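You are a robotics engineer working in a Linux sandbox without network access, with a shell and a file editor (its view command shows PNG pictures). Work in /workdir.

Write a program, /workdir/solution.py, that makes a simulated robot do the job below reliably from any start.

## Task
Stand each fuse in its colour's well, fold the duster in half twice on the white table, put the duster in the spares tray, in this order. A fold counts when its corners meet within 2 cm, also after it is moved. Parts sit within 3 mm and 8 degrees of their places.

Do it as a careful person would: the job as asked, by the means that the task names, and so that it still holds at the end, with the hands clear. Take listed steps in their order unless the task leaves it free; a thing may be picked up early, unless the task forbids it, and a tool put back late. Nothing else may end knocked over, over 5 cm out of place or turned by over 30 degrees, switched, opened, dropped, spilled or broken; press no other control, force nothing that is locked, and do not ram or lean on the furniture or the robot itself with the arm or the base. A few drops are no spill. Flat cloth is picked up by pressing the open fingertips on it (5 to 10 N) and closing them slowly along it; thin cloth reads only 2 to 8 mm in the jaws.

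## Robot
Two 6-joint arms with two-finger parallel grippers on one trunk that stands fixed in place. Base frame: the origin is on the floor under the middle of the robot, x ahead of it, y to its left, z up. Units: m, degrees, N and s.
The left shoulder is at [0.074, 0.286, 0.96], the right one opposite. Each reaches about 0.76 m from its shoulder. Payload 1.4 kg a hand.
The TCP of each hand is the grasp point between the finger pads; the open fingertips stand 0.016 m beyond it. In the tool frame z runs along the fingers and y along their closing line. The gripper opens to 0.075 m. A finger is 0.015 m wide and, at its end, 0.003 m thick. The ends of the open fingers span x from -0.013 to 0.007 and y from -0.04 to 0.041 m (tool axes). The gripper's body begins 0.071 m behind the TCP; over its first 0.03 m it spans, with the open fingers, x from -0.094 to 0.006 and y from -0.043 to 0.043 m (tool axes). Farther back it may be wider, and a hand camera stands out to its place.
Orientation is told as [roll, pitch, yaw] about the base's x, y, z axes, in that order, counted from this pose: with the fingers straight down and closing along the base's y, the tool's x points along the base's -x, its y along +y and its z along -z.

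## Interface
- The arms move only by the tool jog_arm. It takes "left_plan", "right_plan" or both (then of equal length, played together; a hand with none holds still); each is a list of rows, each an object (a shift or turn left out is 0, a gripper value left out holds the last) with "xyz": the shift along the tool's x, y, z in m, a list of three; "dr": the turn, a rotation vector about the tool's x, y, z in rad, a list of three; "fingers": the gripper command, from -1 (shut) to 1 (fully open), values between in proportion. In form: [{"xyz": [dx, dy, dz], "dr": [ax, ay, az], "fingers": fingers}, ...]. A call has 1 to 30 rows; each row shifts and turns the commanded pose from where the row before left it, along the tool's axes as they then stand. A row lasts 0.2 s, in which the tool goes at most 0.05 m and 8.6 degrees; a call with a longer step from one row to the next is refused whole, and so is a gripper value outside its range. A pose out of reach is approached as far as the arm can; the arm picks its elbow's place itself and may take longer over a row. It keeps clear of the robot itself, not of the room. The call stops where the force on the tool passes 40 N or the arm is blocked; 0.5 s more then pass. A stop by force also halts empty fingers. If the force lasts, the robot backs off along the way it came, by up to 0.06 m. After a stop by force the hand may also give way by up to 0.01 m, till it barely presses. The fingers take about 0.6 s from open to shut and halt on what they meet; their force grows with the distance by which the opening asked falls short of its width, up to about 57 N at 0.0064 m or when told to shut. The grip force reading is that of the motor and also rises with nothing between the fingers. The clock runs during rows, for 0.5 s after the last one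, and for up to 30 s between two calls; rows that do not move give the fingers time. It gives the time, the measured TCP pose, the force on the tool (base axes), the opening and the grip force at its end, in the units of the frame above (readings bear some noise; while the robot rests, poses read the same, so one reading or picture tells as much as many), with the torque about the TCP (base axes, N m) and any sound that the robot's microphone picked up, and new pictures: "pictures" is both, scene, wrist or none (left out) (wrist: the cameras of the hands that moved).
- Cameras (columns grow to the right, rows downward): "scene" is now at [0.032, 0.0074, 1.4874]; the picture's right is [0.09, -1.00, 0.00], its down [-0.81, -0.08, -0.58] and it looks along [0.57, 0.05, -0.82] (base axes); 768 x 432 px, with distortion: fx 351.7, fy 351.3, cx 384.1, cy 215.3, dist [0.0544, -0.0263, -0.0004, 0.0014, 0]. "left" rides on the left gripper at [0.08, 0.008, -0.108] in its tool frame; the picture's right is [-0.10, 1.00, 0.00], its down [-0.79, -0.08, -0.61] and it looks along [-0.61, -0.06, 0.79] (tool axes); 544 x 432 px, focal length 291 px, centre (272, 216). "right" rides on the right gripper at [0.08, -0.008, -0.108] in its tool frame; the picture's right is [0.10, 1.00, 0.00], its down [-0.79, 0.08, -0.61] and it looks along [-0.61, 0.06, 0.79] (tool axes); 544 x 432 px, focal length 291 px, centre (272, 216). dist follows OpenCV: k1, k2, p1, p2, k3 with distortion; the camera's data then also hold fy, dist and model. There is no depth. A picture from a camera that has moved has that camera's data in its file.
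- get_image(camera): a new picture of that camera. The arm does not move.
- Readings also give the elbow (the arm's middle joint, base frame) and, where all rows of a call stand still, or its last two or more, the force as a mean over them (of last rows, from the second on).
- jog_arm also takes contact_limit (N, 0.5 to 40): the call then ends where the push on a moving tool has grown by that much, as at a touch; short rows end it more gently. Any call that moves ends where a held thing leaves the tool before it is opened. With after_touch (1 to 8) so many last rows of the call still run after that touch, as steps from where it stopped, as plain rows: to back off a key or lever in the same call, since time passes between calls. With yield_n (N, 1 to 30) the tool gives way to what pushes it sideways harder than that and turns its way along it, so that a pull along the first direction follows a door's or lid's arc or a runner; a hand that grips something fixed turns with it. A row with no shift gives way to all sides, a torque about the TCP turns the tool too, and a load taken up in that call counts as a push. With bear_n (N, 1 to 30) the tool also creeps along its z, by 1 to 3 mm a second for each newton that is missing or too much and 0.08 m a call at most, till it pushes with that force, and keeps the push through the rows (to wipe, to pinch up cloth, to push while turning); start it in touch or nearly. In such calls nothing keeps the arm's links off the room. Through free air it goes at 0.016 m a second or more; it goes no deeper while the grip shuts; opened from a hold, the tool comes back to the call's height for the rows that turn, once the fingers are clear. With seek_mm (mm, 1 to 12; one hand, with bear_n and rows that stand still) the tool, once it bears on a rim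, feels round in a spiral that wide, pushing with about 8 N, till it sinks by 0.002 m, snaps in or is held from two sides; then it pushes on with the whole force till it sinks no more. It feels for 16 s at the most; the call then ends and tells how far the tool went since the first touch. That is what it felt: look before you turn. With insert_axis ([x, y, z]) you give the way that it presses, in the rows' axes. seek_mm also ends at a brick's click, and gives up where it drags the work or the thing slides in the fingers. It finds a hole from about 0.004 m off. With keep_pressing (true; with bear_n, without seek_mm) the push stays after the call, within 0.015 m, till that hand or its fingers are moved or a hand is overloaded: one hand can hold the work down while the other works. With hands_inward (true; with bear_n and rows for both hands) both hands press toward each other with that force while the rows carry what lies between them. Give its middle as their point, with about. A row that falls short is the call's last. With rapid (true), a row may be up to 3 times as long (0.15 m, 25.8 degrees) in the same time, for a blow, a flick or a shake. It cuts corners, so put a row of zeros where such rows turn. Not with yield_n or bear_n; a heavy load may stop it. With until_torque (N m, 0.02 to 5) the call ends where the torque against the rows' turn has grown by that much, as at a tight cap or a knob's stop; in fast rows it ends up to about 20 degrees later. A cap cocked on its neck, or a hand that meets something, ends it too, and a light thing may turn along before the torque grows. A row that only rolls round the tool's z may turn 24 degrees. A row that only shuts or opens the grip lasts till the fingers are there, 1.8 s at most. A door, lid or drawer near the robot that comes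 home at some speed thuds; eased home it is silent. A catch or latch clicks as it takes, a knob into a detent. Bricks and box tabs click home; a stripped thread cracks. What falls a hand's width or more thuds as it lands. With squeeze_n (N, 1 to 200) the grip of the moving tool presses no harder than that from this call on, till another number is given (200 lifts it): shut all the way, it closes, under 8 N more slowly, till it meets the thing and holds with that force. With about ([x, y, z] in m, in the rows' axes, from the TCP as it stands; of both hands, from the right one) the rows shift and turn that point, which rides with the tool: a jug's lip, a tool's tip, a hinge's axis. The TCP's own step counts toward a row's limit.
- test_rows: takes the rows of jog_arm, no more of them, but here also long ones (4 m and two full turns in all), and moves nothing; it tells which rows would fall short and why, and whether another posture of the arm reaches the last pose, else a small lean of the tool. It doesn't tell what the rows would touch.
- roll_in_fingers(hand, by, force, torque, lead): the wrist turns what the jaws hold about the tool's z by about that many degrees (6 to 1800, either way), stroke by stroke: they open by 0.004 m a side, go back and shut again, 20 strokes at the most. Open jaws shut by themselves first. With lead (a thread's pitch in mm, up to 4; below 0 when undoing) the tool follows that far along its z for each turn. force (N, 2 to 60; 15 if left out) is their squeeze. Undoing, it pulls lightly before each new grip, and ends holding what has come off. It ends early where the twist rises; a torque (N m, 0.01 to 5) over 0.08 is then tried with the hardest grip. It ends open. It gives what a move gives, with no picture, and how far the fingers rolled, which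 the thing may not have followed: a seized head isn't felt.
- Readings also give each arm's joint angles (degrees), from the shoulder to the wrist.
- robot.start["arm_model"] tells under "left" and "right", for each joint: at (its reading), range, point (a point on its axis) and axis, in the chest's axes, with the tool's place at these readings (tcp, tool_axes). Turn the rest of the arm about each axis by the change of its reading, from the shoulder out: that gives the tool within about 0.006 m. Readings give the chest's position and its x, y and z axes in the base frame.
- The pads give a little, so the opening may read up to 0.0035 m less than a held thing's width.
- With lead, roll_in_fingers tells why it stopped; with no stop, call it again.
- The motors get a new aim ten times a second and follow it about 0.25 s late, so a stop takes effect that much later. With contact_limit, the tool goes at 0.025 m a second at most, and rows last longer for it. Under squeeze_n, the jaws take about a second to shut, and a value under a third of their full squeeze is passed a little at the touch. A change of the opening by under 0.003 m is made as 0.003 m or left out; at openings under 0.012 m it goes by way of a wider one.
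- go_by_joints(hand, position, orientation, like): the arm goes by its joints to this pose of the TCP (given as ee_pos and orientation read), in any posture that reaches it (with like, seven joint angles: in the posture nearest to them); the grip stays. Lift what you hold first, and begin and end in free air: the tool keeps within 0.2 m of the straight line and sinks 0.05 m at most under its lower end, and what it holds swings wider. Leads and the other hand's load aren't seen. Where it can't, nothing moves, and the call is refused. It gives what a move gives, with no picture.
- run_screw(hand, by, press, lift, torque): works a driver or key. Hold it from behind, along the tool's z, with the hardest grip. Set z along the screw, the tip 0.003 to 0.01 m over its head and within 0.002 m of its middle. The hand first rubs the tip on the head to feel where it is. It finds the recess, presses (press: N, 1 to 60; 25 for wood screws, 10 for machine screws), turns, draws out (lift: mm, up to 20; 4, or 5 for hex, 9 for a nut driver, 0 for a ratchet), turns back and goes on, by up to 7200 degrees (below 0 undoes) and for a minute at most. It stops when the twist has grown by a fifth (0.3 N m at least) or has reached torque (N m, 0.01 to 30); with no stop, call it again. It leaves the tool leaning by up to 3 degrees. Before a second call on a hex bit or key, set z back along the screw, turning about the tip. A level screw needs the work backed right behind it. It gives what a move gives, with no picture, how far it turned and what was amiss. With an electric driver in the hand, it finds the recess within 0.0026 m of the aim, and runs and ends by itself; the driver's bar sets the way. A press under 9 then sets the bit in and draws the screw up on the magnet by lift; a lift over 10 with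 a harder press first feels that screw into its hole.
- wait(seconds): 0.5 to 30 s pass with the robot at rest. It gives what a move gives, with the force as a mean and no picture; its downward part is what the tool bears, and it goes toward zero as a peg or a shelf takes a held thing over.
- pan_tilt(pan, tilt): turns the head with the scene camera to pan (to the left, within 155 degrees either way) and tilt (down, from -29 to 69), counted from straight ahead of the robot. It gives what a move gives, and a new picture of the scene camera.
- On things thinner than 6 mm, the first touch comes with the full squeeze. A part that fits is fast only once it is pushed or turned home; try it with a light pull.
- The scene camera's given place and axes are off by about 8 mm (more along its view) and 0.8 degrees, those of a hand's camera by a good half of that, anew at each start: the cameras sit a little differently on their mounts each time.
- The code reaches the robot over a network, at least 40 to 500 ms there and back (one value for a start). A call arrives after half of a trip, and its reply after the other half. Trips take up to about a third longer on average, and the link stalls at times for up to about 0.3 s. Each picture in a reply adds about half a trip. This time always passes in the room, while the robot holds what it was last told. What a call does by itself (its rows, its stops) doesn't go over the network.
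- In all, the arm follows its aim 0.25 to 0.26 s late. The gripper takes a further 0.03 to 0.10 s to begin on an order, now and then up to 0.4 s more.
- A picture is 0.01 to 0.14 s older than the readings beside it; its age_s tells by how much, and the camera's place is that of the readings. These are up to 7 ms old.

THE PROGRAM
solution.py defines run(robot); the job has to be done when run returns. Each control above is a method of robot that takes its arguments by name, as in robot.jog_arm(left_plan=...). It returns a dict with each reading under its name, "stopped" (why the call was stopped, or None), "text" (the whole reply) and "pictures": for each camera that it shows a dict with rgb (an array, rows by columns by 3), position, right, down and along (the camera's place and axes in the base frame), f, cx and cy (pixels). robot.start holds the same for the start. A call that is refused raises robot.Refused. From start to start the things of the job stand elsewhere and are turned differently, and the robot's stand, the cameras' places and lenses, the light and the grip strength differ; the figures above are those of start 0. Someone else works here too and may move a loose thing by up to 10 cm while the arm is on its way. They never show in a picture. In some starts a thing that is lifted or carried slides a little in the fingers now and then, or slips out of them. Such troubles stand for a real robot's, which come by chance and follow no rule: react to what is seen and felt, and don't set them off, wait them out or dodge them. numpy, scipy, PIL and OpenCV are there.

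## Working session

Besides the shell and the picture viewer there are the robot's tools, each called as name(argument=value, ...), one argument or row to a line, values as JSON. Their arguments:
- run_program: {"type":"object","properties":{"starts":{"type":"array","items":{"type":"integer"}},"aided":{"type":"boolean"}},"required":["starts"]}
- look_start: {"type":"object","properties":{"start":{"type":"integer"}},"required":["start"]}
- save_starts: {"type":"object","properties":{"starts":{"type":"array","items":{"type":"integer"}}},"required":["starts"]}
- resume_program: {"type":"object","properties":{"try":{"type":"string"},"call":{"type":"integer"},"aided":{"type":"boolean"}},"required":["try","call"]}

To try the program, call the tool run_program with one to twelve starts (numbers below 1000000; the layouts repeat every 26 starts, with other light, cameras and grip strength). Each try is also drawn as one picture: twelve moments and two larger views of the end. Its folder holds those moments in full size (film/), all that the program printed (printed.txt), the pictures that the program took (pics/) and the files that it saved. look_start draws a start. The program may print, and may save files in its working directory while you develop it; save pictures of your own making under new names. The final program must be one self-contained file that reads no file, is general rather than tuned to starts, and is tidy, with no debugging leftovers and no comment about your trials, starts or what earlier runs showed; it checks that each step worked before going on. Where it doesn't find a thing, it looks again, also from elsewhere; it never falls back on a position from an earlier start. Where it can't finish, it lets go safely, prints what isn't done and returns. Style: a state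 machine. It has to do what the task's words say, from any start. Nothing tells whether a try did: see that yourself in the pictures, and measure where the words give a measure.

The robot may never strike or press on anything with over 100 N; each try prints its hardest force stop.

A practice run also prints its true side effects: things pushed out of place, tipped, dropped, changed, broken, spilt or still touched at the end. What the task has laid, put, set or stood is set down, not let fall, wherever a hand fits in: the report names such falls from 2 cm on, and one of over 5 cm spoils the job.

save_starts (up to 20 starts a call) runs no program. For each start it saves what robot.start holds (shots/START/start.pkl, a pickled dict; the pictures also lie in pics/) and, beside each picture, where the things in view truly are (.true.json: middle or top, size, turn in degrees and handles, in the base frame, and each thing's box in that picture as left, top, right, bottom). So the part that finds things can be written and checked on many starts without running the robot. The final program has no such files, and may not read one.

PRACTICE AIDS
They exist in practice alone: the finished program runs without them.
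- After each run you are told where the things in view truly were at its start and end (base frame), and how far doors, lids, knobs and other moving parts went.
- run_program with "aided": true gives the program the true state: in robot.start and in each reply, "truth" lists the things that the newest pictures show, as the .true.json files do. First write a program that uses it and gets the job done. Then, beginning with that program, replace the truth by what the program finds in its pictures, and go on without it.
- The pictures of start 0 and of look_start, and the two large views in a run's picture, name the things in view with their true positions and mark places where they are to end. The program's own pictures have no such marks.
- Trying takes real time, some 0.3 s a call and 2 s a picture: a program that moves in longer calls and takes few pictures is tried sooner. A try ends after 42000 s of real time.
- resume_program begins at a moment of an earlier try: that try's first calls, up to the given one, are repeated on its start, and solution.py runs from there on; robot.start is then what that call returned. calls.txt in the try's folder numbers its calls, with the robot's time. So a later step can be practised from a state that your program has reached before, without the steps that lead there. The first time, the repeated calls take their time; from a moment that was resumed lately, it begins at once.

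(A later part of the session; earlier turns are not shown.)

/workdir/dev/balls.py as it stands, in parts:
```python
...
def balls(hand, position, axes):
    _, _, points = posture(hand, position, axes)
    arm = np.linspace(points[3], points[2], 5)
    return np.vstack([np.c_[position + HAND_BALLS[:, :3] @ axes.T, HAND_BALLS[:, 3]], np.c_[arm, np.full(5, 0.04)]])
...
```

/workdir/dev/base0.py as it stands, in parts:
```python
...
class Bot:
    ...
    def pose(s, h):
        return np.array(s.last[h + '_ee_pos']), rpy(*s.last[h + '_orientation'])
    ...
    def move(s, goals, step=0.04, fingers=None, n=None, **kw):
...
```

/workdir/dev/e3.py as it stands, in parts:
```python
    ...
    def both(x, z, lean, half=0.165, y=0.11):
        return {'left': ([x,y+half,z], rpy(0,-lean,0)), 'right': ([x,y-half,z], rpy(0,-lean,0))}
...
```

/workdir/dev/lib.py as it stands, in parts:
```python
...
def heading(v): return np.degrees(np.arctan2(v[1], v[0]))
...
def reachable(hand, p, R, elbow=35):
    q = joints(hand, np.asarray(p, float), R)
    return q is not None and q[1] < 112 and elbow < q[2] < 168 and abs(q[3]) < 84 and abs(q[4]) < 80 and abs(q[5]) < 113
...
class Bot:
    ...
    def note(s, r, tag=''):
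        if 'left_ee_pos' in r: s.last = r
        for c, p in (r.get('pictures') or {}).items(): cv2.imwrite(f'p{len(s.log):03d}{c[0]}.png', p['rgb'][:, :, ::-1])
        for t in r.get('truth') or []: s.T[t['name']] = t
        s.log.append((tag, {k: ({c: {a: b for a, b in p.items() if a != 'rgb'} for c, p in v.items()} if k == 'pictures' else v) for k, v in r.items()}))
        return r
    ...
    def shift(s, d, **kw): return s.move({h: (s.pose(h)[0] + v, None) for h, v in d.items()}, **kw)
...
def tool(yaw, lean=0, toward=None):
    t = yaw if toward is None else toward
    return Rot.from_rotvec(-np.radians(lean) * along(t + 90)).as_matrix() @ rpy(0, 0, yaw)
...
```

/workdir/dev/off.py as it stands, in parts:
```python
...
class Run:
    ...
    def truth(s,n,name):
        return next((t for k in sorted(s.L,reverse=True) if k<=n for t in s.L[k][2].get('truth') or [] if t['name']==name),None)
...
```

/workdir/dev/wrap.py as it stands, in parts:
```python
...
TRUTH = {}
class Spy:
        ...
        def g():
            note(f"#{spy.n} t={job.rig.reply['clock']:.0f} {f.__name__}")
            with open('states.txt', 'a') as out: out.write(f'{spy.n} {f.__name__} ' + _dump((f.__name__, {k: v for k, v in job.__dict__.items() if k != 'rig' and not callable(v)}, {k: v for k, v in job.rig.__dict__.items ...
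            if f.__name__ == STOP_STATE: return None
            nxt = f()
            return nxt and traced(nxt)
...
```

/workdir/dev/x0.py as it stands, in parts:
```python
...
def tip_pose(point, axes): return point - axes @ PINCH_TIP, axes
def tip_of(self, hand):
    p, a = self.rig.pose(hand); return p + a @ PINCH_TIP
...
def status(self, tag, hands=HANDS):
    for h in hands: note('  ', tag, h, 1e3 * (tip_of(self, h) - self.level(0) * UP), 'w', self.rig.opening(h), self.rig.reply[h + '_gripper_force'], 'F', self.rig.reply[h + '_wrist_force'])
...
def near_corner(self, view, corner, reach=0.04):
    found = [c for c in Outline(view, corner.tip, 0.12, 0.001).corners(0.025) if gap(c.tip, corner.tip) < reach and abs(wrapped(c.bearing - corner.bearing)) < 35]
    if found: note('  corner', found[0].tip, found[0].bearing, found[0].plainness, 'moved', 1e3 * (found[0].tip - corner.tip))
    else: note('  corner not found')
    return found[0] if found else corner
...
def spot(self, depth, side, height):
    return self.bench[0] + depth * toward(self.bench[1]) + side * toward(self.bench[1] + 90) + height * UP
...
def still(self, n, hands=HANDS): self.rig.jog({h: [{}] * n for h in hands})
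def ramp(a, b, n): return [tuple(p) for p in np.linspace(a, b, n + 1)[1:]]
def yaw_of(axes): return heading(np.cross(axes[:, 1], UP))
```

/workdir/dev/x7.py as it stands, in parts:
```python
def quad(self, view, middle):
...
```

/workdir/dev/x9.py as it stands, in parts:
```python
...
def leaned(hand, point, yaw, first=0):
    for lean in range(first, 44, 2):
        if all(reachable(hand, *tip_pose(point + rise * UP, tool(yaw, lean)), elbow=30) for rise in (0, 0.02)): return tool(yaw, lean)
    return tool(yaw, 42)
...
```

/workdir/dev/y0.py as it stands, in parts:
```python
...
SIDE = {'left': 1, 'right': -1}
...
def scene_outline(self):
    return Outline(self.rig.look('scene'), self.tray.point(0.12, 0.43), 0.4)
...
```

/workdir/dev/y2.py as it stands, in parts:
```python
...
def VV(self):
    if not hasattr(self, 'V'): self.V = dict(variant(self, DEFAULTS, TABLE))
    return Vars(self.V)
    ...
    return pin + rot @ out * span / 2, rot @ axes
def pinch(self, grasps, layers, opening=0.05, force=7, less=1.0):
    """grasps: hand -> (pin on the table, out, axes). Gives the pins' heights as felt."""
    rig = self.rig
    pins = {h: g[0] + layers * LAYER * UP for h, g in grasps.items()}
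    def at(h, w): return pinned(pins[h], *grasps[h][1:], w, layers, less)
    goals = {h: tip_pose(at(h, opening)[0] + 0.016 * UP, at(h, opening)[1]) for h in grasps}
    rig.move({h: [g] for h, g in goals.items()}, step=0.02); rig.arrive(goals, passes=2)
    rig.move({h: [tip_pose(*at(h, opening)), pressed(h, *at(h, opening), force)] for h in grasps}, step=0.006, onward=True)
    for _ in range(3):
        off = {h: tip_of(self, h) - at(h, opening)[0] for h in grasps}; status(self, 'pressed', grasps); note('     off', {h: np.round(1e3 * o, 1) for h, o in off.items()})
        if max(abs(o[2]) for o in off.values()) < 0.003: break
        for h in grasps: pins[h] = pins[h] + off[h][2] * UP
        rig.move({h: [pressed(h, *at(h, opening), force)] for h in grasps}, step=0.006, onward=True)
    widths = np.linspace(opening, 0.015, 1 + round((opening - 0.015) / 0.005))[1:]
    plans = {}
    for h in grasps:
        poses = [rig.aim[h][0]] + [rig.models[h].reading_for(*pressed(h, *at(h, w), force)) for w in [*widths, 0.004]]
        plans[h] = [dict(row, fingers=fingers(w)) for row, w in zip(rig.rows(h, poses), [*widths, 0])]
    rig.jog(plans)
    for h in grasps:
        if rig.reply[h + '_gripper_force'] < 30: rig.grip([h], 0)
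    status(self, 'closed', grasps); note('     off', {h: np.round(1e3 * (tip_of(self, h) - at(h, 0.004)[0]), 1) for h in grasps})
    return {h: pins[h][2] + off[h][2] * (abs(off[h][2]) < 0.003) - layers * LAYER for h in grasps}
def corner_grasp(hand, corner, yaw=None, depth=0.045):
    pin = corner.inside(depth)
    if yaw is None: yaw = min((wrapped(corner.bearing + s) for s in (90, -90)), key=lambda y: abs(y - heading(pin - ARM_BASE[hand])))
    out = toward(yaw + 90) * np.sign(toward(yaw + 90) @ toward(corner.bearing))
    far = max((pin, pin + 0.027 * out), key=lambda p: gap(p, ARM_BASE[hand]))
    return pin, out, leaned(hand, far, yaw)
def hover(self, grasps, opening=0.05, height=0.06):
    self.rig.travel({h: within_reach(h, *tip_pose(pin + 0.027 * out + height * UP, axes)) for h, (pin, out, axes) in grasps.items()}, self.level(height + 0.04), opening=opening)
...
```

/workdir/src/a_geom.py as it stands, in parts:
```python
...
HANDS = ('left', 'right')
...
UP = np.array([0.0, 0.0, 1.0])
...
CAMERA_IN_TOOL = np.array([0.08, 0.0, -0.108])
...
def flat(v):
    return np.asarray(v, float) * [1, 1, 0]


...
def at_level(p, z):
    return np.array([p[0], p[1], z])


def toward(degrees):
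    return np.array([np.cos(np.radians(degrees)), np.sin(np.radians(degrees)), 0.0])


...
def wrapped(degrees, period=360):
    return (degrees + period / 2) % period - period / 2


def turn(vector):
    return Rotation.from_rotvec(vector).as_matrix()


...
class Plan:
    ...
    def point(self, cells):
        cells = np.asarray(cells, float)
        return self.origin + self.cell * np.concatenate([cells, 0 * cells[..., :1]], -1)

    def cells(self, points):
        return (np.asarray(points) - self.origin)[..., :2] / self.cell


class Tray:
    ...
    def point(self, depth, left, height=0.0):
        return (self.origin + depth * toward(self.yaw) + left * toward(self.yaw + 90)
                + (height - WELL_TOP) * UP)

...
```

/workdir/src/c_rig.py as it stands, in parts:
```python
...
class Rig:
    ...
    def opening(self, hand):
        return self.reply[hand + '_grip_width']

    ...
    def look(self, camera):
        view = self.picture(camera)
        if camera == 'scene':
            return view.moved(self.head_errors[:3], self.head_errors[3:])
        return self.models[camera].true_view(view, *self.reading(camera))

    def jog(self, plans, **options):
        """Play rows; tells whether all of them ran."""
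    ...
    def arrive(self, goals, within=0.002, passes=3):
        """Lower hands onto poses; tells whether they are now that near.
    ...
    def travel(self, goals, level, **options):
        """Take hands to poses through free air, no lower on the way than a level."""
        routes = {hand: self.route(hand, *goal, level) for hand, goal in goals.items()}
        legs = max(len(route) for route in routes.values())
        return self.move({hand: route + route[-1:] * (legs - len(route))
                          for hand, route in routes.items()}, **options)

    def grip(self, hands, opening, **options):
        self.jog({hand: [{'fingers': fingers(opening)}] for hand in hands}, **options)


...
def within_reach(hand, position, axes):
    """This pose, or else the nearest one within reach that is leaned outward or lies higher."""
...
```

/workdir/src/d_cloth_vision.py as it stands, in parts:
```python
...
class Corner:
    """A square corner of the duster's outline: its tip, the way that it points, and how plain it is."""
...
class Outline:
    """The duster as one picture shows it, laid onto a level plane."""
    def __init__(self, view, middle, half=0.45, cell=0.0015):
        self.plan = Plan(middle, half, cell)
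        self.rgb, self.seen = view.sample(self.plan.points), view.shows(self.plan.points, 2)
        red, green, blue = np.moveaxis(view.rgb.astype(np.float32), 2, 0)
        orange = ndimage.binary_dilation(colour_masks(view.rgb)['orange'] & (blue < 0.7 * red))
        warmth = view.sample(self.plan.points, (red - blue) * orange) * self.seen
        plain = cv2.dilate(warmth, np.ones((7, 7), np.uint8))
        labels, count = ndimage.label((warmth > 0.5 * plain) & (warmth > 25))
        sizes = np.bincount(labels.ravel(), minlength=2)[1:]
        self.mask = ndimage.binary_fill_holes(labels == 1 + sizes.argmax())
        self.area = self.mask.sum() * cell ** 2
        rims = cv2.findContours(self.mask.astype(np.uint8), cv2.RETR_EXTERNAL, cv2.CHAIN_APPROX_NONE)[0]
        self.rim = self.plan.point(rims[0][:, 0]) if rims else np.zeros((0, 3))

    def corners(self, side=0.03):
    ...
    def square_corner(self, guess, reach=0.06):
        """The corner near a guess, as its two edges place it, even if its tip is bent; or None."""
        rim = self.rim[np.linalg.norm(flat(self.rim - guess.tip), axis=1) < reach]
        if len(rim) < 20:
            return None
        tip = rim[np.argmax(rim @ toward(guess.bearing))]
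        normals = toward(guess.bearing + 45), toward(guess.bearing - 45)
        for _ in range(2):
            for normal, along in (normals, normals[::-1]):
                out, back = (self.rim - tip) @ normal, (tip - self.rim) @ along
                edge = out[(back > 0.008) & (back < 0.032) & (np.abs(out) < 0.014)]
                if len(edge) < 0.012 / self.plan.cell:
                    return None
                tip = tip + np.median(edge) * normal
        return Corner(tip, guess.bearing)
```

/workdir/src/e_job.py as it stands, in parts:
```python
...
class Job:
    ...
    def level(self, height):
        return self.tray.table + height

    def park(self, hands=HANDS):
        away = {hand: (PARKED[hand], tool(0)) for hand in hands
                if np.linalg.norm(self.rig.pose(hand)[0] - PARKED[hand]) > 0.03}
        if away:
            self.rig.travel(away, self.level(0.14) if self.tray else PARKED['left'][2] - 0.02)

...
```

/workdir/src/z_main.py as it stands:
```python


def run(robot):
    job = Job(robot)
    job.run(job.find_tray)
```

View /tmp/a.png

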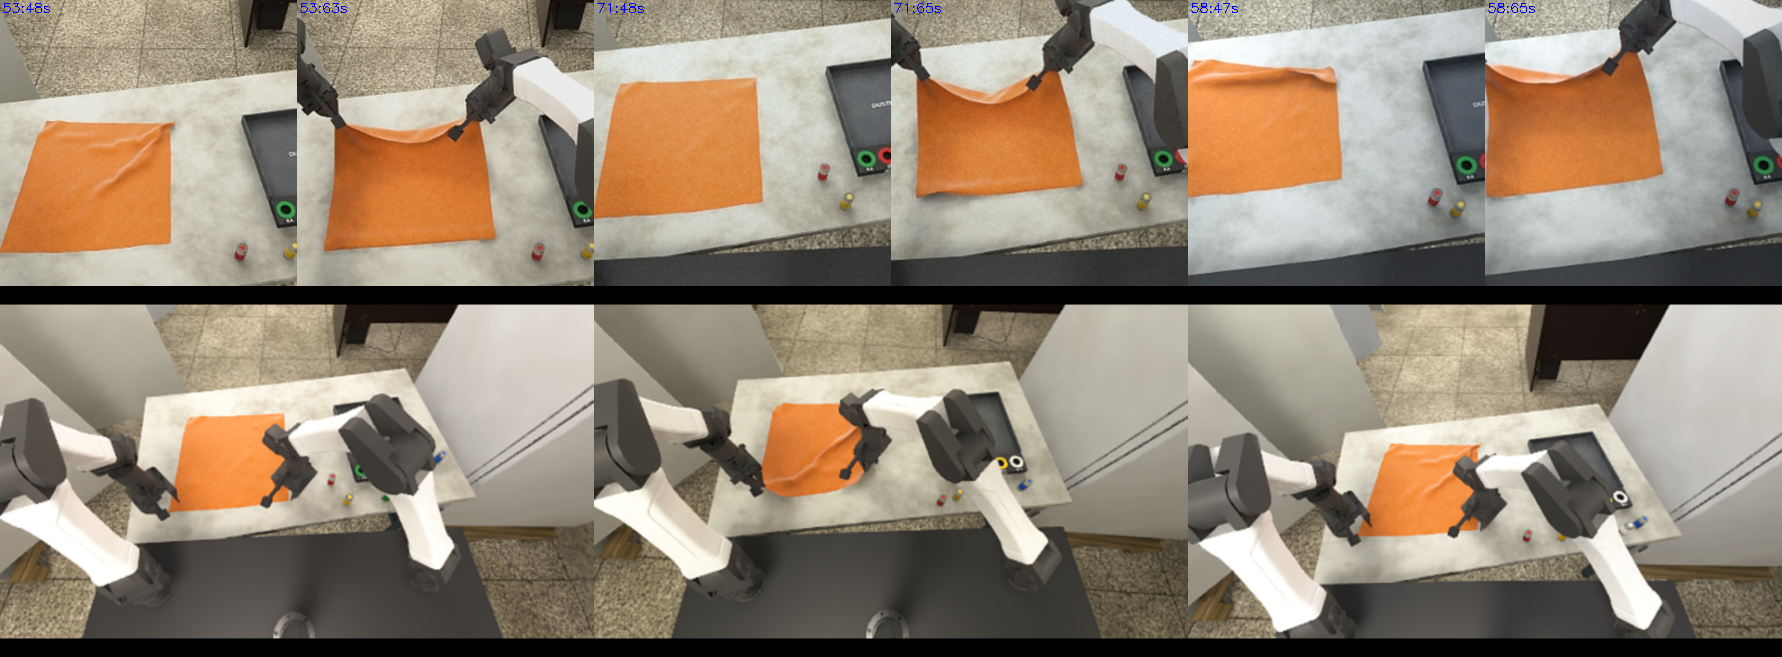

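```bash
cd /workdir
sed -i 's/def pinch(self, grasps, layers, opening=0.05, force=7, less=1.0):/def pinch(self, grasps, layers, opening=0.05, force=7, less=1.0, final=0):/; s/zip(rig.rows(h, poses), \[\*widths, 0\])/zip(rig.rows(h, poses), [*widths, final])/; s/        if rig.reply\[h + ._gripper_force.\] < 30: rig.grip(\[h\], 0)/        if rig.opening(h) > 0.009 or (not final and rig.reply[h + "_gripper_force"] < 30): rig.grip([h], final)/' dev/y2.py && cat > dev/y3.py <<'E'
def stance(yaw, lean, tilt): return turn(np.radians(tilt) * np.cross(UP, toward(yaw + 90))) @ tool(yaw, lean)
def stances(self, hand, point, wanted, weights=(1, 0.5, 0.7)):
    out = []
    changes = sorted(itertools.product((0, -15, 15, -30, 30), range(-24, 41, 8), range(-30, 31, 10)), key=lambda c: np.abs(c) @ weights)
    for change in changes:
        cost = np.abs(change) @ weights
        if cost > 200 or len(out) >= 40: break
        angles = np.add(wanted, change); pose = tip_pose(point, stance(*angles))
        if reachable(hand, *pose, elbow=32) and (pose[0] + pose[1] @ CAMERA_IN_TOOL)[2] > self.level(0.045): out.append((cost, angles, pose, balls(hand, *pose)))
    return out
def apart(a, b): return (np.linalg.norm(a[:, None, :3] - b[:, :3], axis=2) - a[:, 3:] - b[:, 3]).min()
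def pair(left, right):
    l, r = min(itertools.product(left, right), key=lambda o: o[0][0] + o[1][0] + 5000 * max(0, 0.024 - apart(o[0][3], o[1][3])))
    note('     pair', l[1].round(), r[1].round(), round(1e3 * apart(l[3], r[3])))
    return {'left': l[2], 'right': r[2]}
def see_corner(self, hand, guess, z, reach=0.06):
    guess = Corner(at_level(guess.tip, z), guess.bearing)
    k = Outline(self.rig.look(hand), guess.tip, 0.12, 0.001).square_corner(guess, reach)
    note('  corner', k and np.round(1e3 * (k.tip - guess.tip), 1)); return k or guess
def first(self):
    rig = self.rig; V = VV(self)
    o = scene_outline(self); truth(self, 'flat'); b, c = quad(self, o)
    cs = {h: Corner(c['n' + h[0]], b + 135 * SIDE[h]) for h in HANDS}
    self.felt, self.off = {}, {}
    for less in (V.less, V.less + 1.5, V.less - 1):
        grasp = lambda: {h: corner_grasp(h, k, wrapped(k.bearing - 90 * SIDE[h]), V.depth) for h, k in cs.items()}
        hover(self, grasp(), V.depth + 0.005)
        cs = {h: near_corner(self, rig.look(h), k) for h, k in cs.items()}
        for h in cs: self.off[h] = cs[h].tip - np.array(TRUTH['duster']['own_corners'][int(h == 'right')])
        grasps = grasp(); self.felt.update(pinch(self, grasps, 1, V.depth + 0.005, less=less, final=V.final))
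        rig.move({h: [within_reach(h, *tip_pose(g[0] + 0.025 * UP, g[2]))] for h, g in grasps.items()}, step=0.012, onward=True); status(self, 'lifted', grasps)
        for h in grasps: rig.look(h); note('  in jaws', h, np.round(1e3 * (TRUTH['duster']['own_corners'][int(h == 'right')] + self.off[h] - tip_of(self, h))))
        cs = {h: k for h, k in cs.items() if rig.opening(h) < 0.0014}
        if not cs: return self.fold1
def fold1(self):
    rig = self.rig; V = VV(self); b = self.bench[1]; yaws = {h: b + 45 * s for h, s in SIDE.items()}
    both(self, [(0.03, 0.15, 0.16), (0.01, 0.3), (-0.05, 0.38)], V.half, yaws, step=0.03)
    still(self, 3); rig.look('scene'); truth(self, 'hang')
    both(self, [(-0.03, 0.36), (0.06, 0.325)] + ramp((0.06, 0.325), (0.28, 0.11), 5), V.half, yaws, step=0.022)
    rig.look('scene'); truth(self, 'laid')
    both(self, [(0.24, 0.13), (0.19, 0.135), (0.14, 0.11)], V.half - 0.003, yaws, step=0.016)
    cs = {h: see_corner(self, h, Corner(spot(self, 0.02, 0.185 * s, 0), b + 135 * s), self.felt[h], 0.08) for h, s in SIDE.items()}; truth(self, 'high')
    def goal(h, z=0, d=0): return within_reach(h, *tip_pose(at_level(cs[h].tip, self.felt[h] + V.z + z) + d * toward(b) - V.ahead * toward(b + 135 * SIDE[h]), tool(yaws[h])))
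    rig.move({h: [goal(h, 0.065 - V.z, 0.03)] for h in HANDS}, step=0.014)
    cs = {h: see_corner(self, h, cs[h], self.felt[h], 0.04) for h in HANDS}; truth(self, 'over')
    rig.move({h: [goal(h, 0.012)] for h in HANDS}, step=0.012); rig.arrive({h: goal(h) for h in HANDS}, passes=2); status(self, 'aimed')
    rig.look('left'); rig.look('right'); truth(self, 'aimed')
    rig.jog({h: [{'fingers': 1}] for h in HANDS})
    rig.move({h: [within_reach(h, rig.pose(h)[0] + z * UP + s * toward(b + 135 * SIDE[h]), rig.pose(h)[1]) for s, z in ((0.004, 0.015), (0.012, 0.05))] for h in HANDS}, step=0.012, onward=True)
    rig.look('left'); rig.look('right'); truth(self, 'released')
    self.park()
    return self.second
def second(self):
    rig = self.rig; V = VV(self)
    o = scene_outline(self); truth(self, 'FOLD1'); b, c = quad(self, o); self.b = b = heading(c['nl'] - c['nr']) - 90
    f, l = toward(b), toward(b + 90); k = Corner(c['nr'], b - 135); h = 'right'; opening = V.depth2 + 0.005
    for less in (V.less2, V.less2 - 1, V.less2 + 1):
        hover(self, {h: corner_grasp(h, k, b - 45, V.depth2)}, opening)
        k = see_corner(self, h, k, self.felt[h], 0.04)
        pin, out, _ = corner_grasp(h, k, b - 45, V.depth2); axes = leaned(h, pin, b - 45, V.lean2)
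        self.felt.update(pinch(self, {h: (pin, out, axes)}, 2, opening, less=less, final=V.final2)); rig.look(h); truth(self, 'stack pinched')
        if rig.opening(h) > 0.0014: break
        rig.grip([h], 0.05); rig.shift(h, 0.05 * UP)
    else: return None
    self.R = at_level(pin, self.felt[h]); hold = stances(self, 'right', self.R + 0.012 * UP, (b - 45, 24, -30), (0.7, 0.5, 0.1))
    h = 'left'; opening = V.depth3 + 0.008; pin = at_level(k.tip + 0.152 * f + V.depth3 * l, self.tray.table)
    poses = pair(stances(self, h, pin - opening / 2 * l, (b + 10, 8, -8), (0.6, 0.5, 100)), hold)
    rig.move({'right': [poses['right']]}, step=0.01, onward=True)
    yaw = yaw_of(poses[h][1]); axes = turn(np.radians(8) * np.cross(UP, toward(yaw + 90))) @ poses[h][1]; out = toward(yaw - 90)
    rig.travel({h: within_reach(h, *tip_pose(pin - 0.005 * l + 0.05 * UP, axes))}, self.level(0.07), opening=opening)
    own = Outline(rig.look(h), pin + 0.003 * UP, 0.12, 0.001); u, v = (own.rim - k.tip) @ f, (own.rim - k.tip) @ l
    crease = u[(v > 0.0) & (v < 0.07)].max(); edge = v[(u > 0.12) & (u < 0.16)].min(); note('  crease', crease, 'right edge', edge)
    pin = pin + edge * l
    self.felt.update(pinch(self, {h: (pin, out, axes)}, 2, opening, less=V.less2 + 0.5, final=V.final2)); rig.look(h); truth(self, 'crease pinched')
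    self.L = at_level(pin, self.felt[h]); self.yaw3 = yaw - b
    return self.fold2 if rig.opening(h) > 0.0012 else None
def fold2(self):
    rig = self.rig; V = VV(self); b = self.b; f, l = toward(b), toward(b + 90)
    def poses(s, z, left, right, d=0):
        return pair(*[stances(self, h, p + s * l + z * UP + d * f, np.add(w, [b, 0, 0])) for h, p, w in (('left', self.L, left), ('right', self.R, right))])
    def go(path, **kw):
        ps = [poses(*p) for p in path]; rig.move({h: [p[h] for p in ps] for h in HANDS}, **kw); status(self, 'moved')
    go([(0, 0.03, (self.yaw3, 10, 15), (-40, 24, -30)), (-0.01, 0.09, (0, 0, 35), (-20, 28, -15)), (-0.03, 0.15, (0, 0, 40), (0, 30, 0)), (-0.055, 0.16, (0, 0, 40), (0, 30, 0))], step=0.014, onward=True)
    rig.look('scene'); truth(self, 'up')
    span = 0.25 - 0.055; k = Corner(self.R + span * l - 0.025 * f, b + 135); h = 'right'
    go([(span - 0.19, 0.15, (0, 0, 40), (20, 24, 0)), (span - 0.13, 0.12, (-5, 0, 40), (45, 16, 0))], step=0.014)
    k = see_corner(self, h, k, self.felt[h] + 0.003, 0.08); truth(self, 'high')
    goal = k.tip - V.ahead2 * toward(b + 135) - self.R
    go([(goal @ l - 0.04, 0.075, (-10, 0, 40), (45, 10, 10), goal @ f)], step=0.014)
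    k = see_corner(self, h, k, self.felt[h] + 0.003, 0.04); rig.look('left'); truth(self, 'over')
    note('  seen - true', np.round(1e3 * (k.tip - TRUTH['duster']['own_corners'][3] - self.off[h])))
    goal = k.tip - V.ahead2 * toward(b + 135) - self.R; land = (-self.yaw3, 0, 30), (45, 16, V.tilt2)
    go([(goal @ l, V.z2 + 0.012, *land, goal @ f)], step=0.012)
    rig.arrive(poses(goal @ l, V.z2, *land, goal @ f), passes=2); status(self, 'aimed'); rig.look('left'); rig.look('right'); truth(self, 'aimed')
    rig.grip(HANDS, 0.06)
    rig.move({h: [within_reach(h, rig.pose(h)[0] + 0.05 * UP + 0.02 * l, rig.pose(h)[1])] for h in HANDS}, step=0.012, onward=True)
    rig.look('left'); rig.look('right'); truth(self, 'released'); self.park(['left']); self.park()
    return self.third
for f in (first, fold1, second, fold2): setattr(Job, f.__name__, f)
DEFAULTS = dict(less=1.0, less2=1.0, z=0.032, ahead=0.042, half=0.166, depth=0.032, final=0, depth2=0.032, final2=0, lean2=12, depth3=0.028, z2=0.036, ahead2=0.04, tilt2=20)
TABLE = [dict(depth=0.024, ahead=0.038), dict(), dict(depth=0.024, ahead=0.038, final=0.0008, final2=0.0025, depth2=0.025), dict(final=0.0008, final2=0.0025)]
E
python dev/build.py extra=ytr,y0,balls,y2,y3 && for s in 1; do python dev/mock.py $s c; grep "bench\|pair\|OUT\|Trace\|Error\|corner" /tmp/mock/trace.txt | tr '\n' ' ' | tr -s ' '; grep -c unreach /tmp/mock/trace.txt; done
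```

```text
1690 lines
Not done: stand the fuses in their wells; fold the duster twice; put the duster in the tray
time 3.6377787590026855
bench ([0.31 0.17 0.7408], 0) corner [0.3763 0.2361 0.7408] 150.2 0.9409 moved [5.6 2.6 0] corner [0.4129 0.0836 0.7408] -120 0.9464 moved [1.9 -0.4 0] corner [0.3154 0.3551 0.7408] 137.7 0.9443 moved [5.7 4.5 0] corner [0.3121 -0.0159 0.7408] -135 1 moved [1 1 0] corner None corner None corner [-16 -1 0] corner [-19 -1 0] corner [1.1 0.9 0] pair [25 16 -8] [-45 32 -30] 26 pair [25 -6 15] [-40 24 -30] 29 pair [0 0 35] [-20 28 -15] 46 pair [0 0 40] [0 30 0] 24 pair [0 0 40] [0 30 0] 24 pair [0 0 40] [20 32 0] 31 pair [-5 0 40] [45 24 0] 34 corner [0.9 47.9 0] pair [-10 0 40] [45 26 10] 48 corner [-0.1 -2.1 0] pair [-25 0 30] [45 40 20] 89 pair [-25 0 30] [45 32 20] 60 7
```

```bash
cd /workdir && python - <<'E'
p='src/d_cloth_vision.py'; s=open(p).read()
s=s.replace("""        self.rim = self.plan.point(rims[0][:, 0]) if rims else np.zeros((0, 3))
""","""        cells = rims[0][:, 0] if rims else np.zeros((0, 2), int)
        self.rim = self.plan.point(cells)
        self.edge = self.rim[ndimage.binary_erosion(self.seen, iterations=3)[cells[:, 1], cells[:, 0]]]
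""")
s=s.replace("rim = self.rim[np.linalg.norm(flat(self.rim - guess.tip), axis=1) < reach]","rim = self.edge[np.linalg.norm(flat(self.edge - guess.tip), axis=1) < reach]").replace("(self.rim - tip) @ normal, (tip - self.rim) @ along","(self.edge - tip) @ normal, (tip - self.edge) @ along")
open(p,'w').write(s)
E
sed -i 's/(0.19, 0.135), (0.14, 0.11)\]/(0.19, 0.135), (0.15, 0.12), (0.115, 0.095)]/' dev/y3.py; python dev/build.py extra=ytr,y0,balls,y2,y3 && python dev/mock.py 1 c; grep "Error\|corner" /tmp/mock/trace.txt | tail -7| tr '\n' ' '
```

```text
1692 lines
Not done: stand the fuses in their wells; fold the duster twice; put the duster in the tray
time 3.530290126800537
  corner None   corner None   corner [-16 -1 0]   corner [-19 -1 0]   corner [1.1 0.9 0]   corner [0.9 47.9 0]   corner [-0.1 -2.1 0] 
```

run_program(
  starts=[53,55,56,57,58,61,63,64,66,70,71,84],
  aided=true,
)

```text
start 53: the program ran to its end; ended at 204 s after 98 calls; force stops 0; side effects: kit cloth is still touched; picture: runs/035_start53/film.png
truly, at the start (base frame, m): green spare fuse middle [0.306, -0.33, 0.769], turned -76.0 degrees; red spare fuse middle [0.301, -0.127, 0.769], turned -52.0 degrees; blue spare fuse middle [0.342, -0.467, 0.769], turned -68.0 degrees; yellow spare fuse middle [0.304, -0.233, 0.769], turned -93.0 degrees; white spare fuse middle [0.323, -0.42, 0.769], turned -92.0 degrees; duster middle [0.469, 0.184, 0.762], its own corners [[0.407, 0.269, 0.741], [0.392, 0.139, 0.768], [0.453, 0.082, 0.741], [0.573, 0.306, 0.741]], 29% lying open; white table top [0.533, -0.021, 0.74], turned -81.0 degrees; spares tray top [0.574, -0.318, 0.744], turned -81.0 degrees; spares tray middle [0.544, -0.323, 0.755], turned -81.0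 degrees
truly, at the end (base frame, m): green spare fuse middle [0.306, -0.33, 0.769], turned -76.0 degrees; red spare fuse middle [0.301, -0.127, 0.769], turned -52.0 degrees; yellow spare fuse middle [0.304, -0.233, 0.769], turned -93.0 degrees; white spare fuse middle [0.323, -0.42, 0.769], turned -92.0 degrees; duster middle [0.396, 0.171, 0.743], its own corners [[0.341, 0.345, 0.78], [0.307, 0.005, 0.756], [0.295, -0.017, 0.741], [0.317, 0.353, 0.753]], 52% lying open; white table top [0.533, -0.021, 0.74], turned -81.0 degrees; spares tray top [0.574, -0.318, 0.744], turned -81.0 degrees; spares tray middle [0.544, -0.323, 0.755], turned -81.0 degrees
Stopped: row 1 steps farther than a row can; nothing moved
Not done: stand the fuses in their wells; fold the duster twice; put the duster in the tray

start 55: the program ran to its end; ended at 259 s after 136 calls; force stops 0; side effects: none; picture: runs/035_start55/film.png
truly, at the start (base frame, m): green spare fuse middle [0.298, -0.284, 0.769], turned -94.0 degrees; red spare fuse middle [0.269, -0.168, 0.769], turned -86.0 degrees; blue spare fuse middle [0.311, -0.423, 0.769], turned -100.0 degrees; yellow spare fuse middle [0.285, -0.218, 0.769], turned -92.0 degrees; white spare fuse middle [0.3, -0.333, 0.769], turned -75.0 degrees; duster middle [0.479, 0.199, 0.762], its own corners [[0.423, 0.288, 0.741], [0.398, 0.16, 0.768], [0.455, 0.098, 0.741], [0.591, 0.313, 0.741]], 29% lying open; white table top [0.527, -0.01, 0.74], turned -86.0 degrees; spares tray top [0.545, -0.309, 0.744], turned -86.0 degrees; spares tray middle [0.515, -0.312, 0.755], turned -86.0 degrees
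truly, at the end (base frame, m): green spare fuse middle [0.298, -0.284, 0.769], turned -94.0 degrees; red spare fuse middle [0.269, -0.168, 0.769], turned -86.0 degrees; blue spare fuse middle [0.311, -0.423, 0.769], turned -100.0 degrees; yellow spare fuse middle [0.285, -0.218, 0.769], turned -92.0 degrees; white spare fuse middle [0.3, -0.333, 0.769], turned -75.0 degrees; duster middle [0.465, 0.126, 0.75], its own corners [[0.368, 0.213, 0.746], [0.396, 0.234, 0.751], [0.485, 0.024, 0.756], [0.365, 0.211, 0.742]], 27% lying open; white table top [0.527, -0.01, 0.74], turned -86.0 degrees; spares tray top [0.545, -0.309, 0.744], turned -86.0 degrees; spares tray middle [0.515, -0.312, 0.755], turned -86.0 degrees
Not done: stand the fuses in their wells; fold the duster twice; put the duster in the tray

start 56: the program ran to its end; ended at 298 s after 176 calls; force stops 0; side effects: none; picture: runs/035_start56/film.png
truly, at the start (base frame, m): green spare fuse middle [0.323, -0.283, 0.769], turned -110.0 degrees; red spare fuse middle [0.284, -0.19, 0.769], turned -66.0 degrees; blue spare fuse middle [0.373, -0.461, 0.769], turned -56.0 degrees; yellow spare fuse middle [0.292, -0.111, 0.769], turned -104.0 degrees; white spare fuse middle [0.33, -0.337, 0.769], turned -80.0 degrees; duster middle [0.428, 0.215, 0.762], its own corners [[0.36, 0.296, 0.741], [0.353, 0.166, 0.768], [0.418, 0.112, 0.741], [0.524, 0.343, 0.741]], 29% lying open; white table top [0.504, 0.014, 0.74], turned -78.0 degrees; spares tray top [0.563, -0.28, 0.744], turned -78.0 degrees; spares tray middle [0.532, -0.286, 0.755], turned -78.0 degrees
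truly, at the end (base frame, m): green spare fuse middle [0.323, -0.283, 0.769], turned -110.0 degrees; red spare fuse middle [0.284, -0.19, 0.769], turned -66.0 degrees; blue spare fuse middle [0.373, -0.461, 0.769], turned -56.0 degrees; yellow spare fuse middle [0.292, -0.111, 0.769], turned -104.0 degrees; white spare fuse middle [0.33, -0.337, 0.769], turned -80.0 degrees; duster middle [0.398, 0.137, 0.747], its own corners [[0.305, 0.228, 0.747], [0.322, 0.219, 0.751], [0.398, 0.069, 0.76], [0.301, 0.23, 0.741]], 28% lying open; white table top [0.504, 0.014, 0.74], turned -78.0 degrees; spares tray top [0.563, -0.28, 0.744], turned -78.0 degrees; spares tray middle [0.532, -0.286, 0.755], turned -78.0 degrees
Not done: stand the fuses in their wells; fold the duster twice; put the duster in the tray

start 57: the program ran to its end; ended at 193 s after 118 calls; force stops 0; side effects: kit cloth is still touched; picture: runs/035_start57/film.png
truly, at the start (base frame, m): green spare fuse middle [0.278, -0.343, 0.769], turned -86.0 degrees; red spare fuse middle [0.401, -0.155, 0.769], turned -119.0 degrees; blue spare fuse middle [0.302, -0.462, 0.769], turned -82.0 degrees; yellow spare fuse middle [0.286, -0.249, 0.769], turned -69.0 degrees; white spare fuse middle [0.277, -0.414, 0.769], turned -82.0 degrees; duster middle [0.454, 0.16, 0.762], its own corners [[0.396, 0.248, 0.741], [0.374, 0.119, 0.768], [0.433, 0.059, 0.741], [0.563, 0.277, 0.741]], 29% lying open; white table top [0.508, -0.048, 0.74], turned -84.0 degrees; spares tray top [0.534, -0.346, 0.744], turned -84.0 degrees; spares tray middle [0.503, -0.35, 0.755], turned -84.0 degrees
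truly, at the end (base frame, m): green spare fuse middle [0.278, -0.343, 0.769], turned -86.0 degrees; red spare fuse middle [0.401, -0.155, 0.769], turned -119.0 degrees; blue spare fuse middle [0.302, -0.462, 0.769], turned -82.0 degrees; yellow spare fuse middle [0.286, -0.249, 0.769], turned -69.0 degrees; duster middle [0.4, 0.136, 0.742], its own corners [[0.324, 0.32, 0.749], [0.316, -0.027, 0.745], [0.298, -0.044, 0.741], [0.32, 0.324, 0.741]], 52% lying open; white table top [0.508, -0.048, 0.74], turned -84.0 degrees; spares tray middle [0.503, -0.35, 0.755], turned -84.0 degrees
Stopped: row 1 steps farther than a row can; nothing moved
Not done: stand the fuses in their wells; fold the duster twice; put the duster in the tray

start 58: the program ran to its end; ended at 209 s after 128 calls; force stops 0; side effects: none; picture: runs/035_start58/film.png
truly, at the start (base frame, m): green spare fuse middle [0.244, -0.33, 0.769], turned -75.0 degrees; red spare fuse middle [0.279, -0.18, 0.769], turned -113.0 degrees; blue spare fuse middle [0.249, -0.452, 0.769], turned -67.0 degrees; yellow spare fuse middle [0.251, -0.22, 0.769], turned -80.0 degrees; white spare fuse middle [0.25, -0.405, 0.769], turned -85.0 degrees; duster middle [0.451, 0.155, 0.762], its own corners [[0.396, 0.244, 0.741], [0.37, 0.117, 0.768], [0.426, 0.054, 0.741], [0.565, 0.267, 0.741]], 29% lying open; white table top [0.497, -0.055, 0.74], turned -86.0 degrees; spares tray top [0.511, -0.355, 0.744], turned -86.0 degrees; spares tray middle [0.48, -0.357, 0.755], turned -86.0 degrees
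truly, at the end (base frame, m): green spare fuse middle [0.244, -0.33, 0.769], turned -75.0 degrees; red spare fuse middle [0.279, -0.18, 0.769], turned -113.0 degrees; blue spare fuse middle [0.249, -0.452, 0.769], turned -67.0 degrees; yellow spare fuse middle [0.251, -0.22, 0.769], turned -80.0 degrees; white spare fuse middle [0.25, -0.405, 0.769], turned -85.0 degrees; duster middle [0.474, 0.098, 0.748], its own corners [[0.396, 0.158, 0.772], [0.509, 0.062, 0.743], [0.473, 0.064, 0.743], [0.359, 0.187, 0.741]], 30% lying open; white table top [0.497, -0.055, 0.74], turned -86.0 degrees; spares tray top [0.511, -0.355, 0.744], turned -86.0 degrees; spares tray middle [0.48, -0.357, 0.755], turned -86.0 degrees
Not done: stand the fuses in their wells; fold the duster twice; put the duster in the tray

start 61: the program ran to its end; ended at 197 s after 115 calls; force stops 0; side effects: none; picture: runs/035_start61/film.png
truly, at the start (base frame, m): green spare fuse middle [0.271, -0.331, 0.769], turned -81.0 degrees; red spare fuse middle [0.283, -0.128, 0.769], turned -116.0 degrees; blue spare fuse middle [0.303, -0.453, 0.769], turned -103.0 degrees; yellow spare fuse middle [0.261, -0.198, 0.769], turned -113.0 degrees; white spare fuse middle [0.301, -0.408, 0.769], turned -74.0 degrees; duster middle [0.437, 0.182, 0.762], its own corners [[0.375, 0.267, 0.741], [0.359, 0.138, 0.768], [0.42, 0.08, 0.741], [0.541, 0.303, 0.741]], 29% lying open; white table top [0.5, -0.023, 0.74], turned -82.0 degrees; spares tray top [0.538, -0.321, 0.744], turned -82.0 degrees; spares tray middle [0.508, -0.325, 0.755], turned -82.0 degrees
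truly, at the end (base frame, m): green spare fuse middle [0.271, -0.331, 0.769], turned -81.0 degrees; red spare fuse middle [0.283, -0.128, 0.769], turned -116.0 degrees; blue spare fuse middle [0.303, -0.453, 0.769], turned -103.0 degrees; yellow spare fuse middle [0.261, -0.198, 0.769], turned -113.0 degrees; white spare fuse middle [0.301, -0.408, 0.769], turned -74.0 degrees; duster middle [0.444, 0.126, 0.747], its own corners [[0.347, 0.202, 0.748], [0.37, 0.241, 0.743], [0.427, 0.062, 0.757], [0.347, 0.196, 0.741]], 28% lying open; white table top [0.5, -0.023, 0.74], turned -82.0 degrees; spares tray top [0.538, -0.321, 0.744], turned -82.0 degrees; spares tray middle [0.508, -0.325, 0.755], turned -82.0 degrees
Not done: stand the fuses in their wells; fold the duster twice; put the duster in the tray

start 63: the program ran to its end; ended at 234 s after 142 calls; force stops 0; side effects: none; picture: runs/035_start63/film.png
truly, at the start (base frame, m): green spare fuse middle [0.34, -0.308, 0.769], turned -90.0 degrees; red spare fuse middle [0.375, -0.114, 0.769], turned -90.0 degrees; blue spare fuse middle [0.396, -0.472, 0.769], turned -76.0 degrees; yellow spare fuse middle [0.33, -0.229, 0.769], turned -88.0 degrees; white spare fuse middle [0.348, -0.383, 0.769], turned -77.0 degrees; duster middle [0.446, 0.207, 0.762], its own corners [[0.376, 0.285, 0.741], [0.373, 0.155, 0.768], [0.44, 0.104, 0.741], [0.538, 0.338, 0.741]], 29% lying open; white table top [0.529, 0.009, 0.74], turned -76.0 degrees; spares tray top [0.597, -0.283, 0.744], turned -76.0 degrees; spares tray middle [0.567, -0.291, 0.755], turned -76.0 degrees
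truly, at the end (base frame, m): green spare fuse middle [0.34, -0.308, 0.769], turned -90.0 degrees; red spare fuse middle [0.375, -0.114, 0.769], turned -90.0 degrees; blue spare fuse middle [0.396, -0.472, 0.769], turned -76.0 degrees; yellow spare fuse middle [0.33, -0.229, 0.769], turned -88.0 degrees; white spare fuse middle [0.348, -0.383, 0.769], turned -77.0 degrees; duster middle [0.419, 0.148, 0.747], its own corners [[0.319, 0.28, 0.751], [0.345, 0.195, 0.744], [0.475, -0.001, 0.741], [0.302, 0.264, 0.741]], 37% lying open; white table top [0.529, 0.009, 0.74], turned -76.0 degrees; spares tray top [0.597, -0.283, 0.744], turned -76.0 degrees; spares tray middle [0.567, -0.291, 0.755], turned -76.0 degrees
Not done: stand the fuses in their wells; fold the duster twice; put the duster in the tray

start 64: the program ran to its end; ended at 193 s after 114 calls; force stops 0; side effects: none; picture: runs/035_start64/film.png
truly, at the start (base frame, m): green spare fuse middle [0.278, -0.248, 0.769], turned -93.0 degrees; red spare fuse middle [0.289, -0.133, 0.769], turned -97.0 degrees; blue spare fuse middle [0.327, -0.425, 0.769], turned -71.0 degrees; yellow spare fuse middle [0.294, -0.201, 0.769], turned -89.0 degrees; white spare fuse middle [0.289, -0.311, 0.769], turned -88.0 degrees; duster middle [0.431, 0.251, 0.762], its own corners [[0.367, 0.334, 0.741], [0.355, 0.205, 0.768], [0.417, 0.148, 0.741], [0.533, 0.374, 0.741]], 29% lying open; white table top [0.499, 0.047, 0.74], turned -80.0 degrees; spares tray top [0.545, -0.249, 0.744], turned -80.0 degrees; spares tray middle [0.514, -0.254, 0.755], turned -80.0 degrees
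truly, at the end (base frame, m): green spare fuse middle [0.278, -0.248, 0.769], turned -93.0 degrees; red spare fuse middle [0.289, -0.133, 0.769], turned -97.0 degrees; blue spare fuse middle [0.327, -0.425, 0.769], turned -71.0 degrees; yellow spare fuse middle [0.294, -0.201, 0.769], turned -89.0 degrees; white spare fuse middle [0.289, -0.311, 0.769], turned -88.0 degrees; duster middle [0.386, 0.13, 0.746], its own corners [[0.314, 0.221, 0.744], [0.462, 0.085, 0.747], [0.272, 0.204, 0.756], [0.272, 0.205, 0.741]], 28% lying open; white table top [0.499, 0.047, 0.74], turned -80.0 degrees; spares tray top [0.545, -0.249, 0.744], turned -80.0 degrees; spares tray middle [0.514, -0.254, 0.755], turned -80.0 degrees
Not done: stand the fuses in their wells; fold the duster twice; put the duster in the tray

start 66: the program ran to its end; ended at 191 s after 119 calls; force stops 0; side effects: kit cloth is still touched; picture: runs/035_start66/film.png
truly, at the start (base frame, m): green spare fuse middle [0.334, -0.312, 0.769], turned -83.0 degrees; red spare fuse middle [0.346, -0.11, 0.769], turned -68.0 degrees; blue spare fuse middle [0.347, -0.473, 0.769], turned -62.0 degrees; yellow spare fuse middle [0.302, -0.183, 0.769], turned -58.0 degrees; white spare fuse middle [0.328, -0.248, 0.769], turned -64.0 degrees; duster middle [0.449, 0.201, 0.762], its own corners [[0.383, 0.283, 0.741], [0.373, 0.154, 0.768], [0.437, 0.098, 0.741], [0.548, 0.327, 0.741]], 29% lying open; white table top [0.521, -0.001, 0.74], turned -79.0 degrees; spares tray top [0.574, -0.296, 0.744], turned -79.0 degrees; spares tray middle [0.543, -0.302, 0.755], turned -79.0 degrees
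truly, at the end (base frame, m): green spare fuse middle [0.334, -0.312, 0.769], turned -83.0 degrees; blue spare fuse middle [0.347, -0.473, 0.769], turned -62.0 degrees; yellow spare fuse middle [0.302, -0.183, 0.769], turned -58.0 degrees; duster middle [0.414, 0.168, 0.743], its own corners [[0.361, 0.325, 0.784], [0.342, -0.007, 0.76], [0.321, 0.006, 0.74], [0.327, 0.352, 0.741]], 53% lying open; white table top [0.521, -0.001, 0.74], turned -79.0 degrees; spares tray top [0.574, -0.296, 0.744], turned -79.0 degrees; spares tray middle [0.543, -0.302, 0.755], turned -79.0 degrees
Stopped: row 1 steps farther than a row can; nothing moved
Not done: stand the fuses in their wells; fold the duster twice; put the duster in the tray

start 70: the program ran to its end; ended at 260 s after 137 calls; force stops 0; side effects: none; picture: runs/035_start70/film.png
truly, at the start (base frame, m): green spare fuse middle [0.299, -0.283, 0.769], turned -80.0 degrees; red spare fuse middle [0.252, -0.119, 0.769], turned -88.0 degrees; blue spare fuse middle [0.326, -0.393, 0.769], turned -78.0 degrees; yellow spare fuse middle [0.278, -0.201, 0.769], turned -99.0 degrees; white spare fuse middle [0.311, -0.342, 0.769], turned -83.0 degrees; duster middle [0.422, 0.238, 0.762], its own corners [[0.356, 0.319, 0.741], [0.347, 0.189, 0.768], [0.411, 0.135, 0.741], [0.52, 0.364, 0.741]], 29% lying open; white table top [0.496, 0.036, 0.74], turned -79.0 degrees; spares tray top [0.551, -0.259, 0.744], turned -79.0 degrees; spares tray middle [0.521, -0.265, 0.755], turned -79.0 degrees
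truly, at the end (base frame, m): green spare fuse middle [0.299, -0.283, 0.769], turned -80.0 degrees; red spare fuse middle [0.252, -0.119, 0.769], turned -88.0 degrees; blue spare fuse middle [0.326, -0.393, 0.769], turned -78.0 degrees; yellow spare fuse middle [0.278, -0.201, 0.769], turned -99.0 degrees; white spare fuse middle [0.311, -0.342, 0.769], turned -83.0 degrees; duster middle [0.436, 0.171, 0.748], its own corners [[0.376, 0.28, 0.783], [0.406, 0.121, 0.764], [0.391, 0.09, 0.758], [0.342, 0.298, 0.742]], 32% lying open; white table top [0.496, 0.036, 0.74], turned -79.0 degrees; spares tray top [0.551, -0.259, 0.744], turned -79.0 degrees; spares tray middle [0.521, -0.265, 0.755], turned -79.0 degrees
Not done: stand the fuses in their wells; fold the duster twice; put the duster in the tray

start 71: the program ran to its end; ended at 215 s after 113 calls; force stops 0; side effects: none; picture: runs/035_start71/film.png
truly, at the start (base frame, m): green spare fuse middle [0.291, -0.306, 0.769], turned -87.0 degrees; red spare fuse middle [0.353, -0.138, 0.769], turned -96.0 degrees; blue spare fuse middle [0.422, -0.507, 0.769], turned -84.0 degrees; yellow spare fuse middle [0.283, -0.181, 0.769], turned -100.0 degrees; white spare fuse middle [0.318, -0.396, 0.769], turned -75.0 degrees; duster middle [0.466, 0.178, 0.762], its own corners [[0.407, 0.265, 0.741], [0.388, 0.136, 0.768], [0.448, 0.077, 0.741], [0.573, 0.297, 0.741]], 29% lying open; white table top [0.525, -0.028, 0.74], turned -83.0 degrees; spares tray top [0.558, -0.326, 0.744], turned -83.0 degrees; spares tray middle [0.527, -0.33, 0.755], turned -83.0 degrees
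truly, at the end (base frame, m): green spare fuse middle [0.291, -0.306, 0.769], turned -87.0 degrees; red spare fuse middle [0.353, -0.138, 0.769], turned -97.0 degrees; blue spare fuse middle [0.422, -0.507, 0.769], turned -84.0 degrees; yellow spare fuse middle [0.283, -0.181, 0.769], turned -100.0 degrees; white spare fuse middle [0.318, -0.396, 0.769], turned -75.0 degrees; duster middle [0.426, 0.135, 0.747], its own corners [[0.326, 0.249, 0.753], [0.365, 0.19, 0.743], [0.363, 0.172, 0.747], [0.327, 0.25, 0.741]], 32% lying open; white table top [0.525, -0.028, 0.74], turned -83.0 degrees; spares tray top [0.558, -0.326, 0.744], turned -83.0 degrees; spares tray middle [0.527, -0.33, 0.755], turned -83.0 degrees
Not done: stand the fuses in their wells; fold the duster twice; put the duster in the tray

start 84: the program ran to its end; ended at 184 s after 105 calls; force stops 0; side effects: kit cloth is still touched; picture: runs/035_start84/film.png
truly, at the start (base frame, m): green spare fuse middle [0.244, -0.33, 0.769], turned -75.0 degrees; red spare fuse middle [0.279, -0.18, 0.769], turned -113.0 degrees; blue spare fuse middle [0.249, -0.452, 0.769], turned -67.0 degrees; yellow spare fuse middle [0.251, -0.22, 0.769], turned -80.0 degrees; white spare fuse middle [0.25, -0.405, 0.769], turned -85.0 degrees; duster middle [0.451, 0.155, 0.762], its own corners [[0.396, 0.244, 0.741], [0.37, 0.117, 0.768], [0.426, 0.054, 0.741], [0.565, 0.267, 0.741]], 29% lying open; white table top [0.497, -0.055, 0.74], turned -86.0 degrees; spares tray top [0.511, -0.355, 0.744], turned -86.0 degrees; spares tray middle [0.48, -0.357, 0.755], turned -86.0 degrees
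truly, at the end (base frame, m): red spare fuse middle [0.279, -0.18, 0.769], turned -113.0 degrees; blue spare fuse middle [0.249, -0.452, 0.769], turned -67.0 degrees; yellow spare fuse middle [0.251, -0.22, 0.769], turned -80.0 degrees; white spare fuse middle [0.25, -0.405, 0.769], turned -85.0 degrees; duster middle [0.502, 0.199, 0.741], its own corners [[0.327, 0.39, 0.742], [0.343, 0.038, 0.774], [0.681, 0.003, 0.741], [0.688, 0.361, 0.744]], 96% lying open; white table top [0.497, -0.055, 0.74], turned -86.0 degrees; spares tray middle [0.48, -0.357, 0.755], turned -86.0 degrees
Not done: stand the fuses in their wells; fold the duster twice; put the duster in the tray
```

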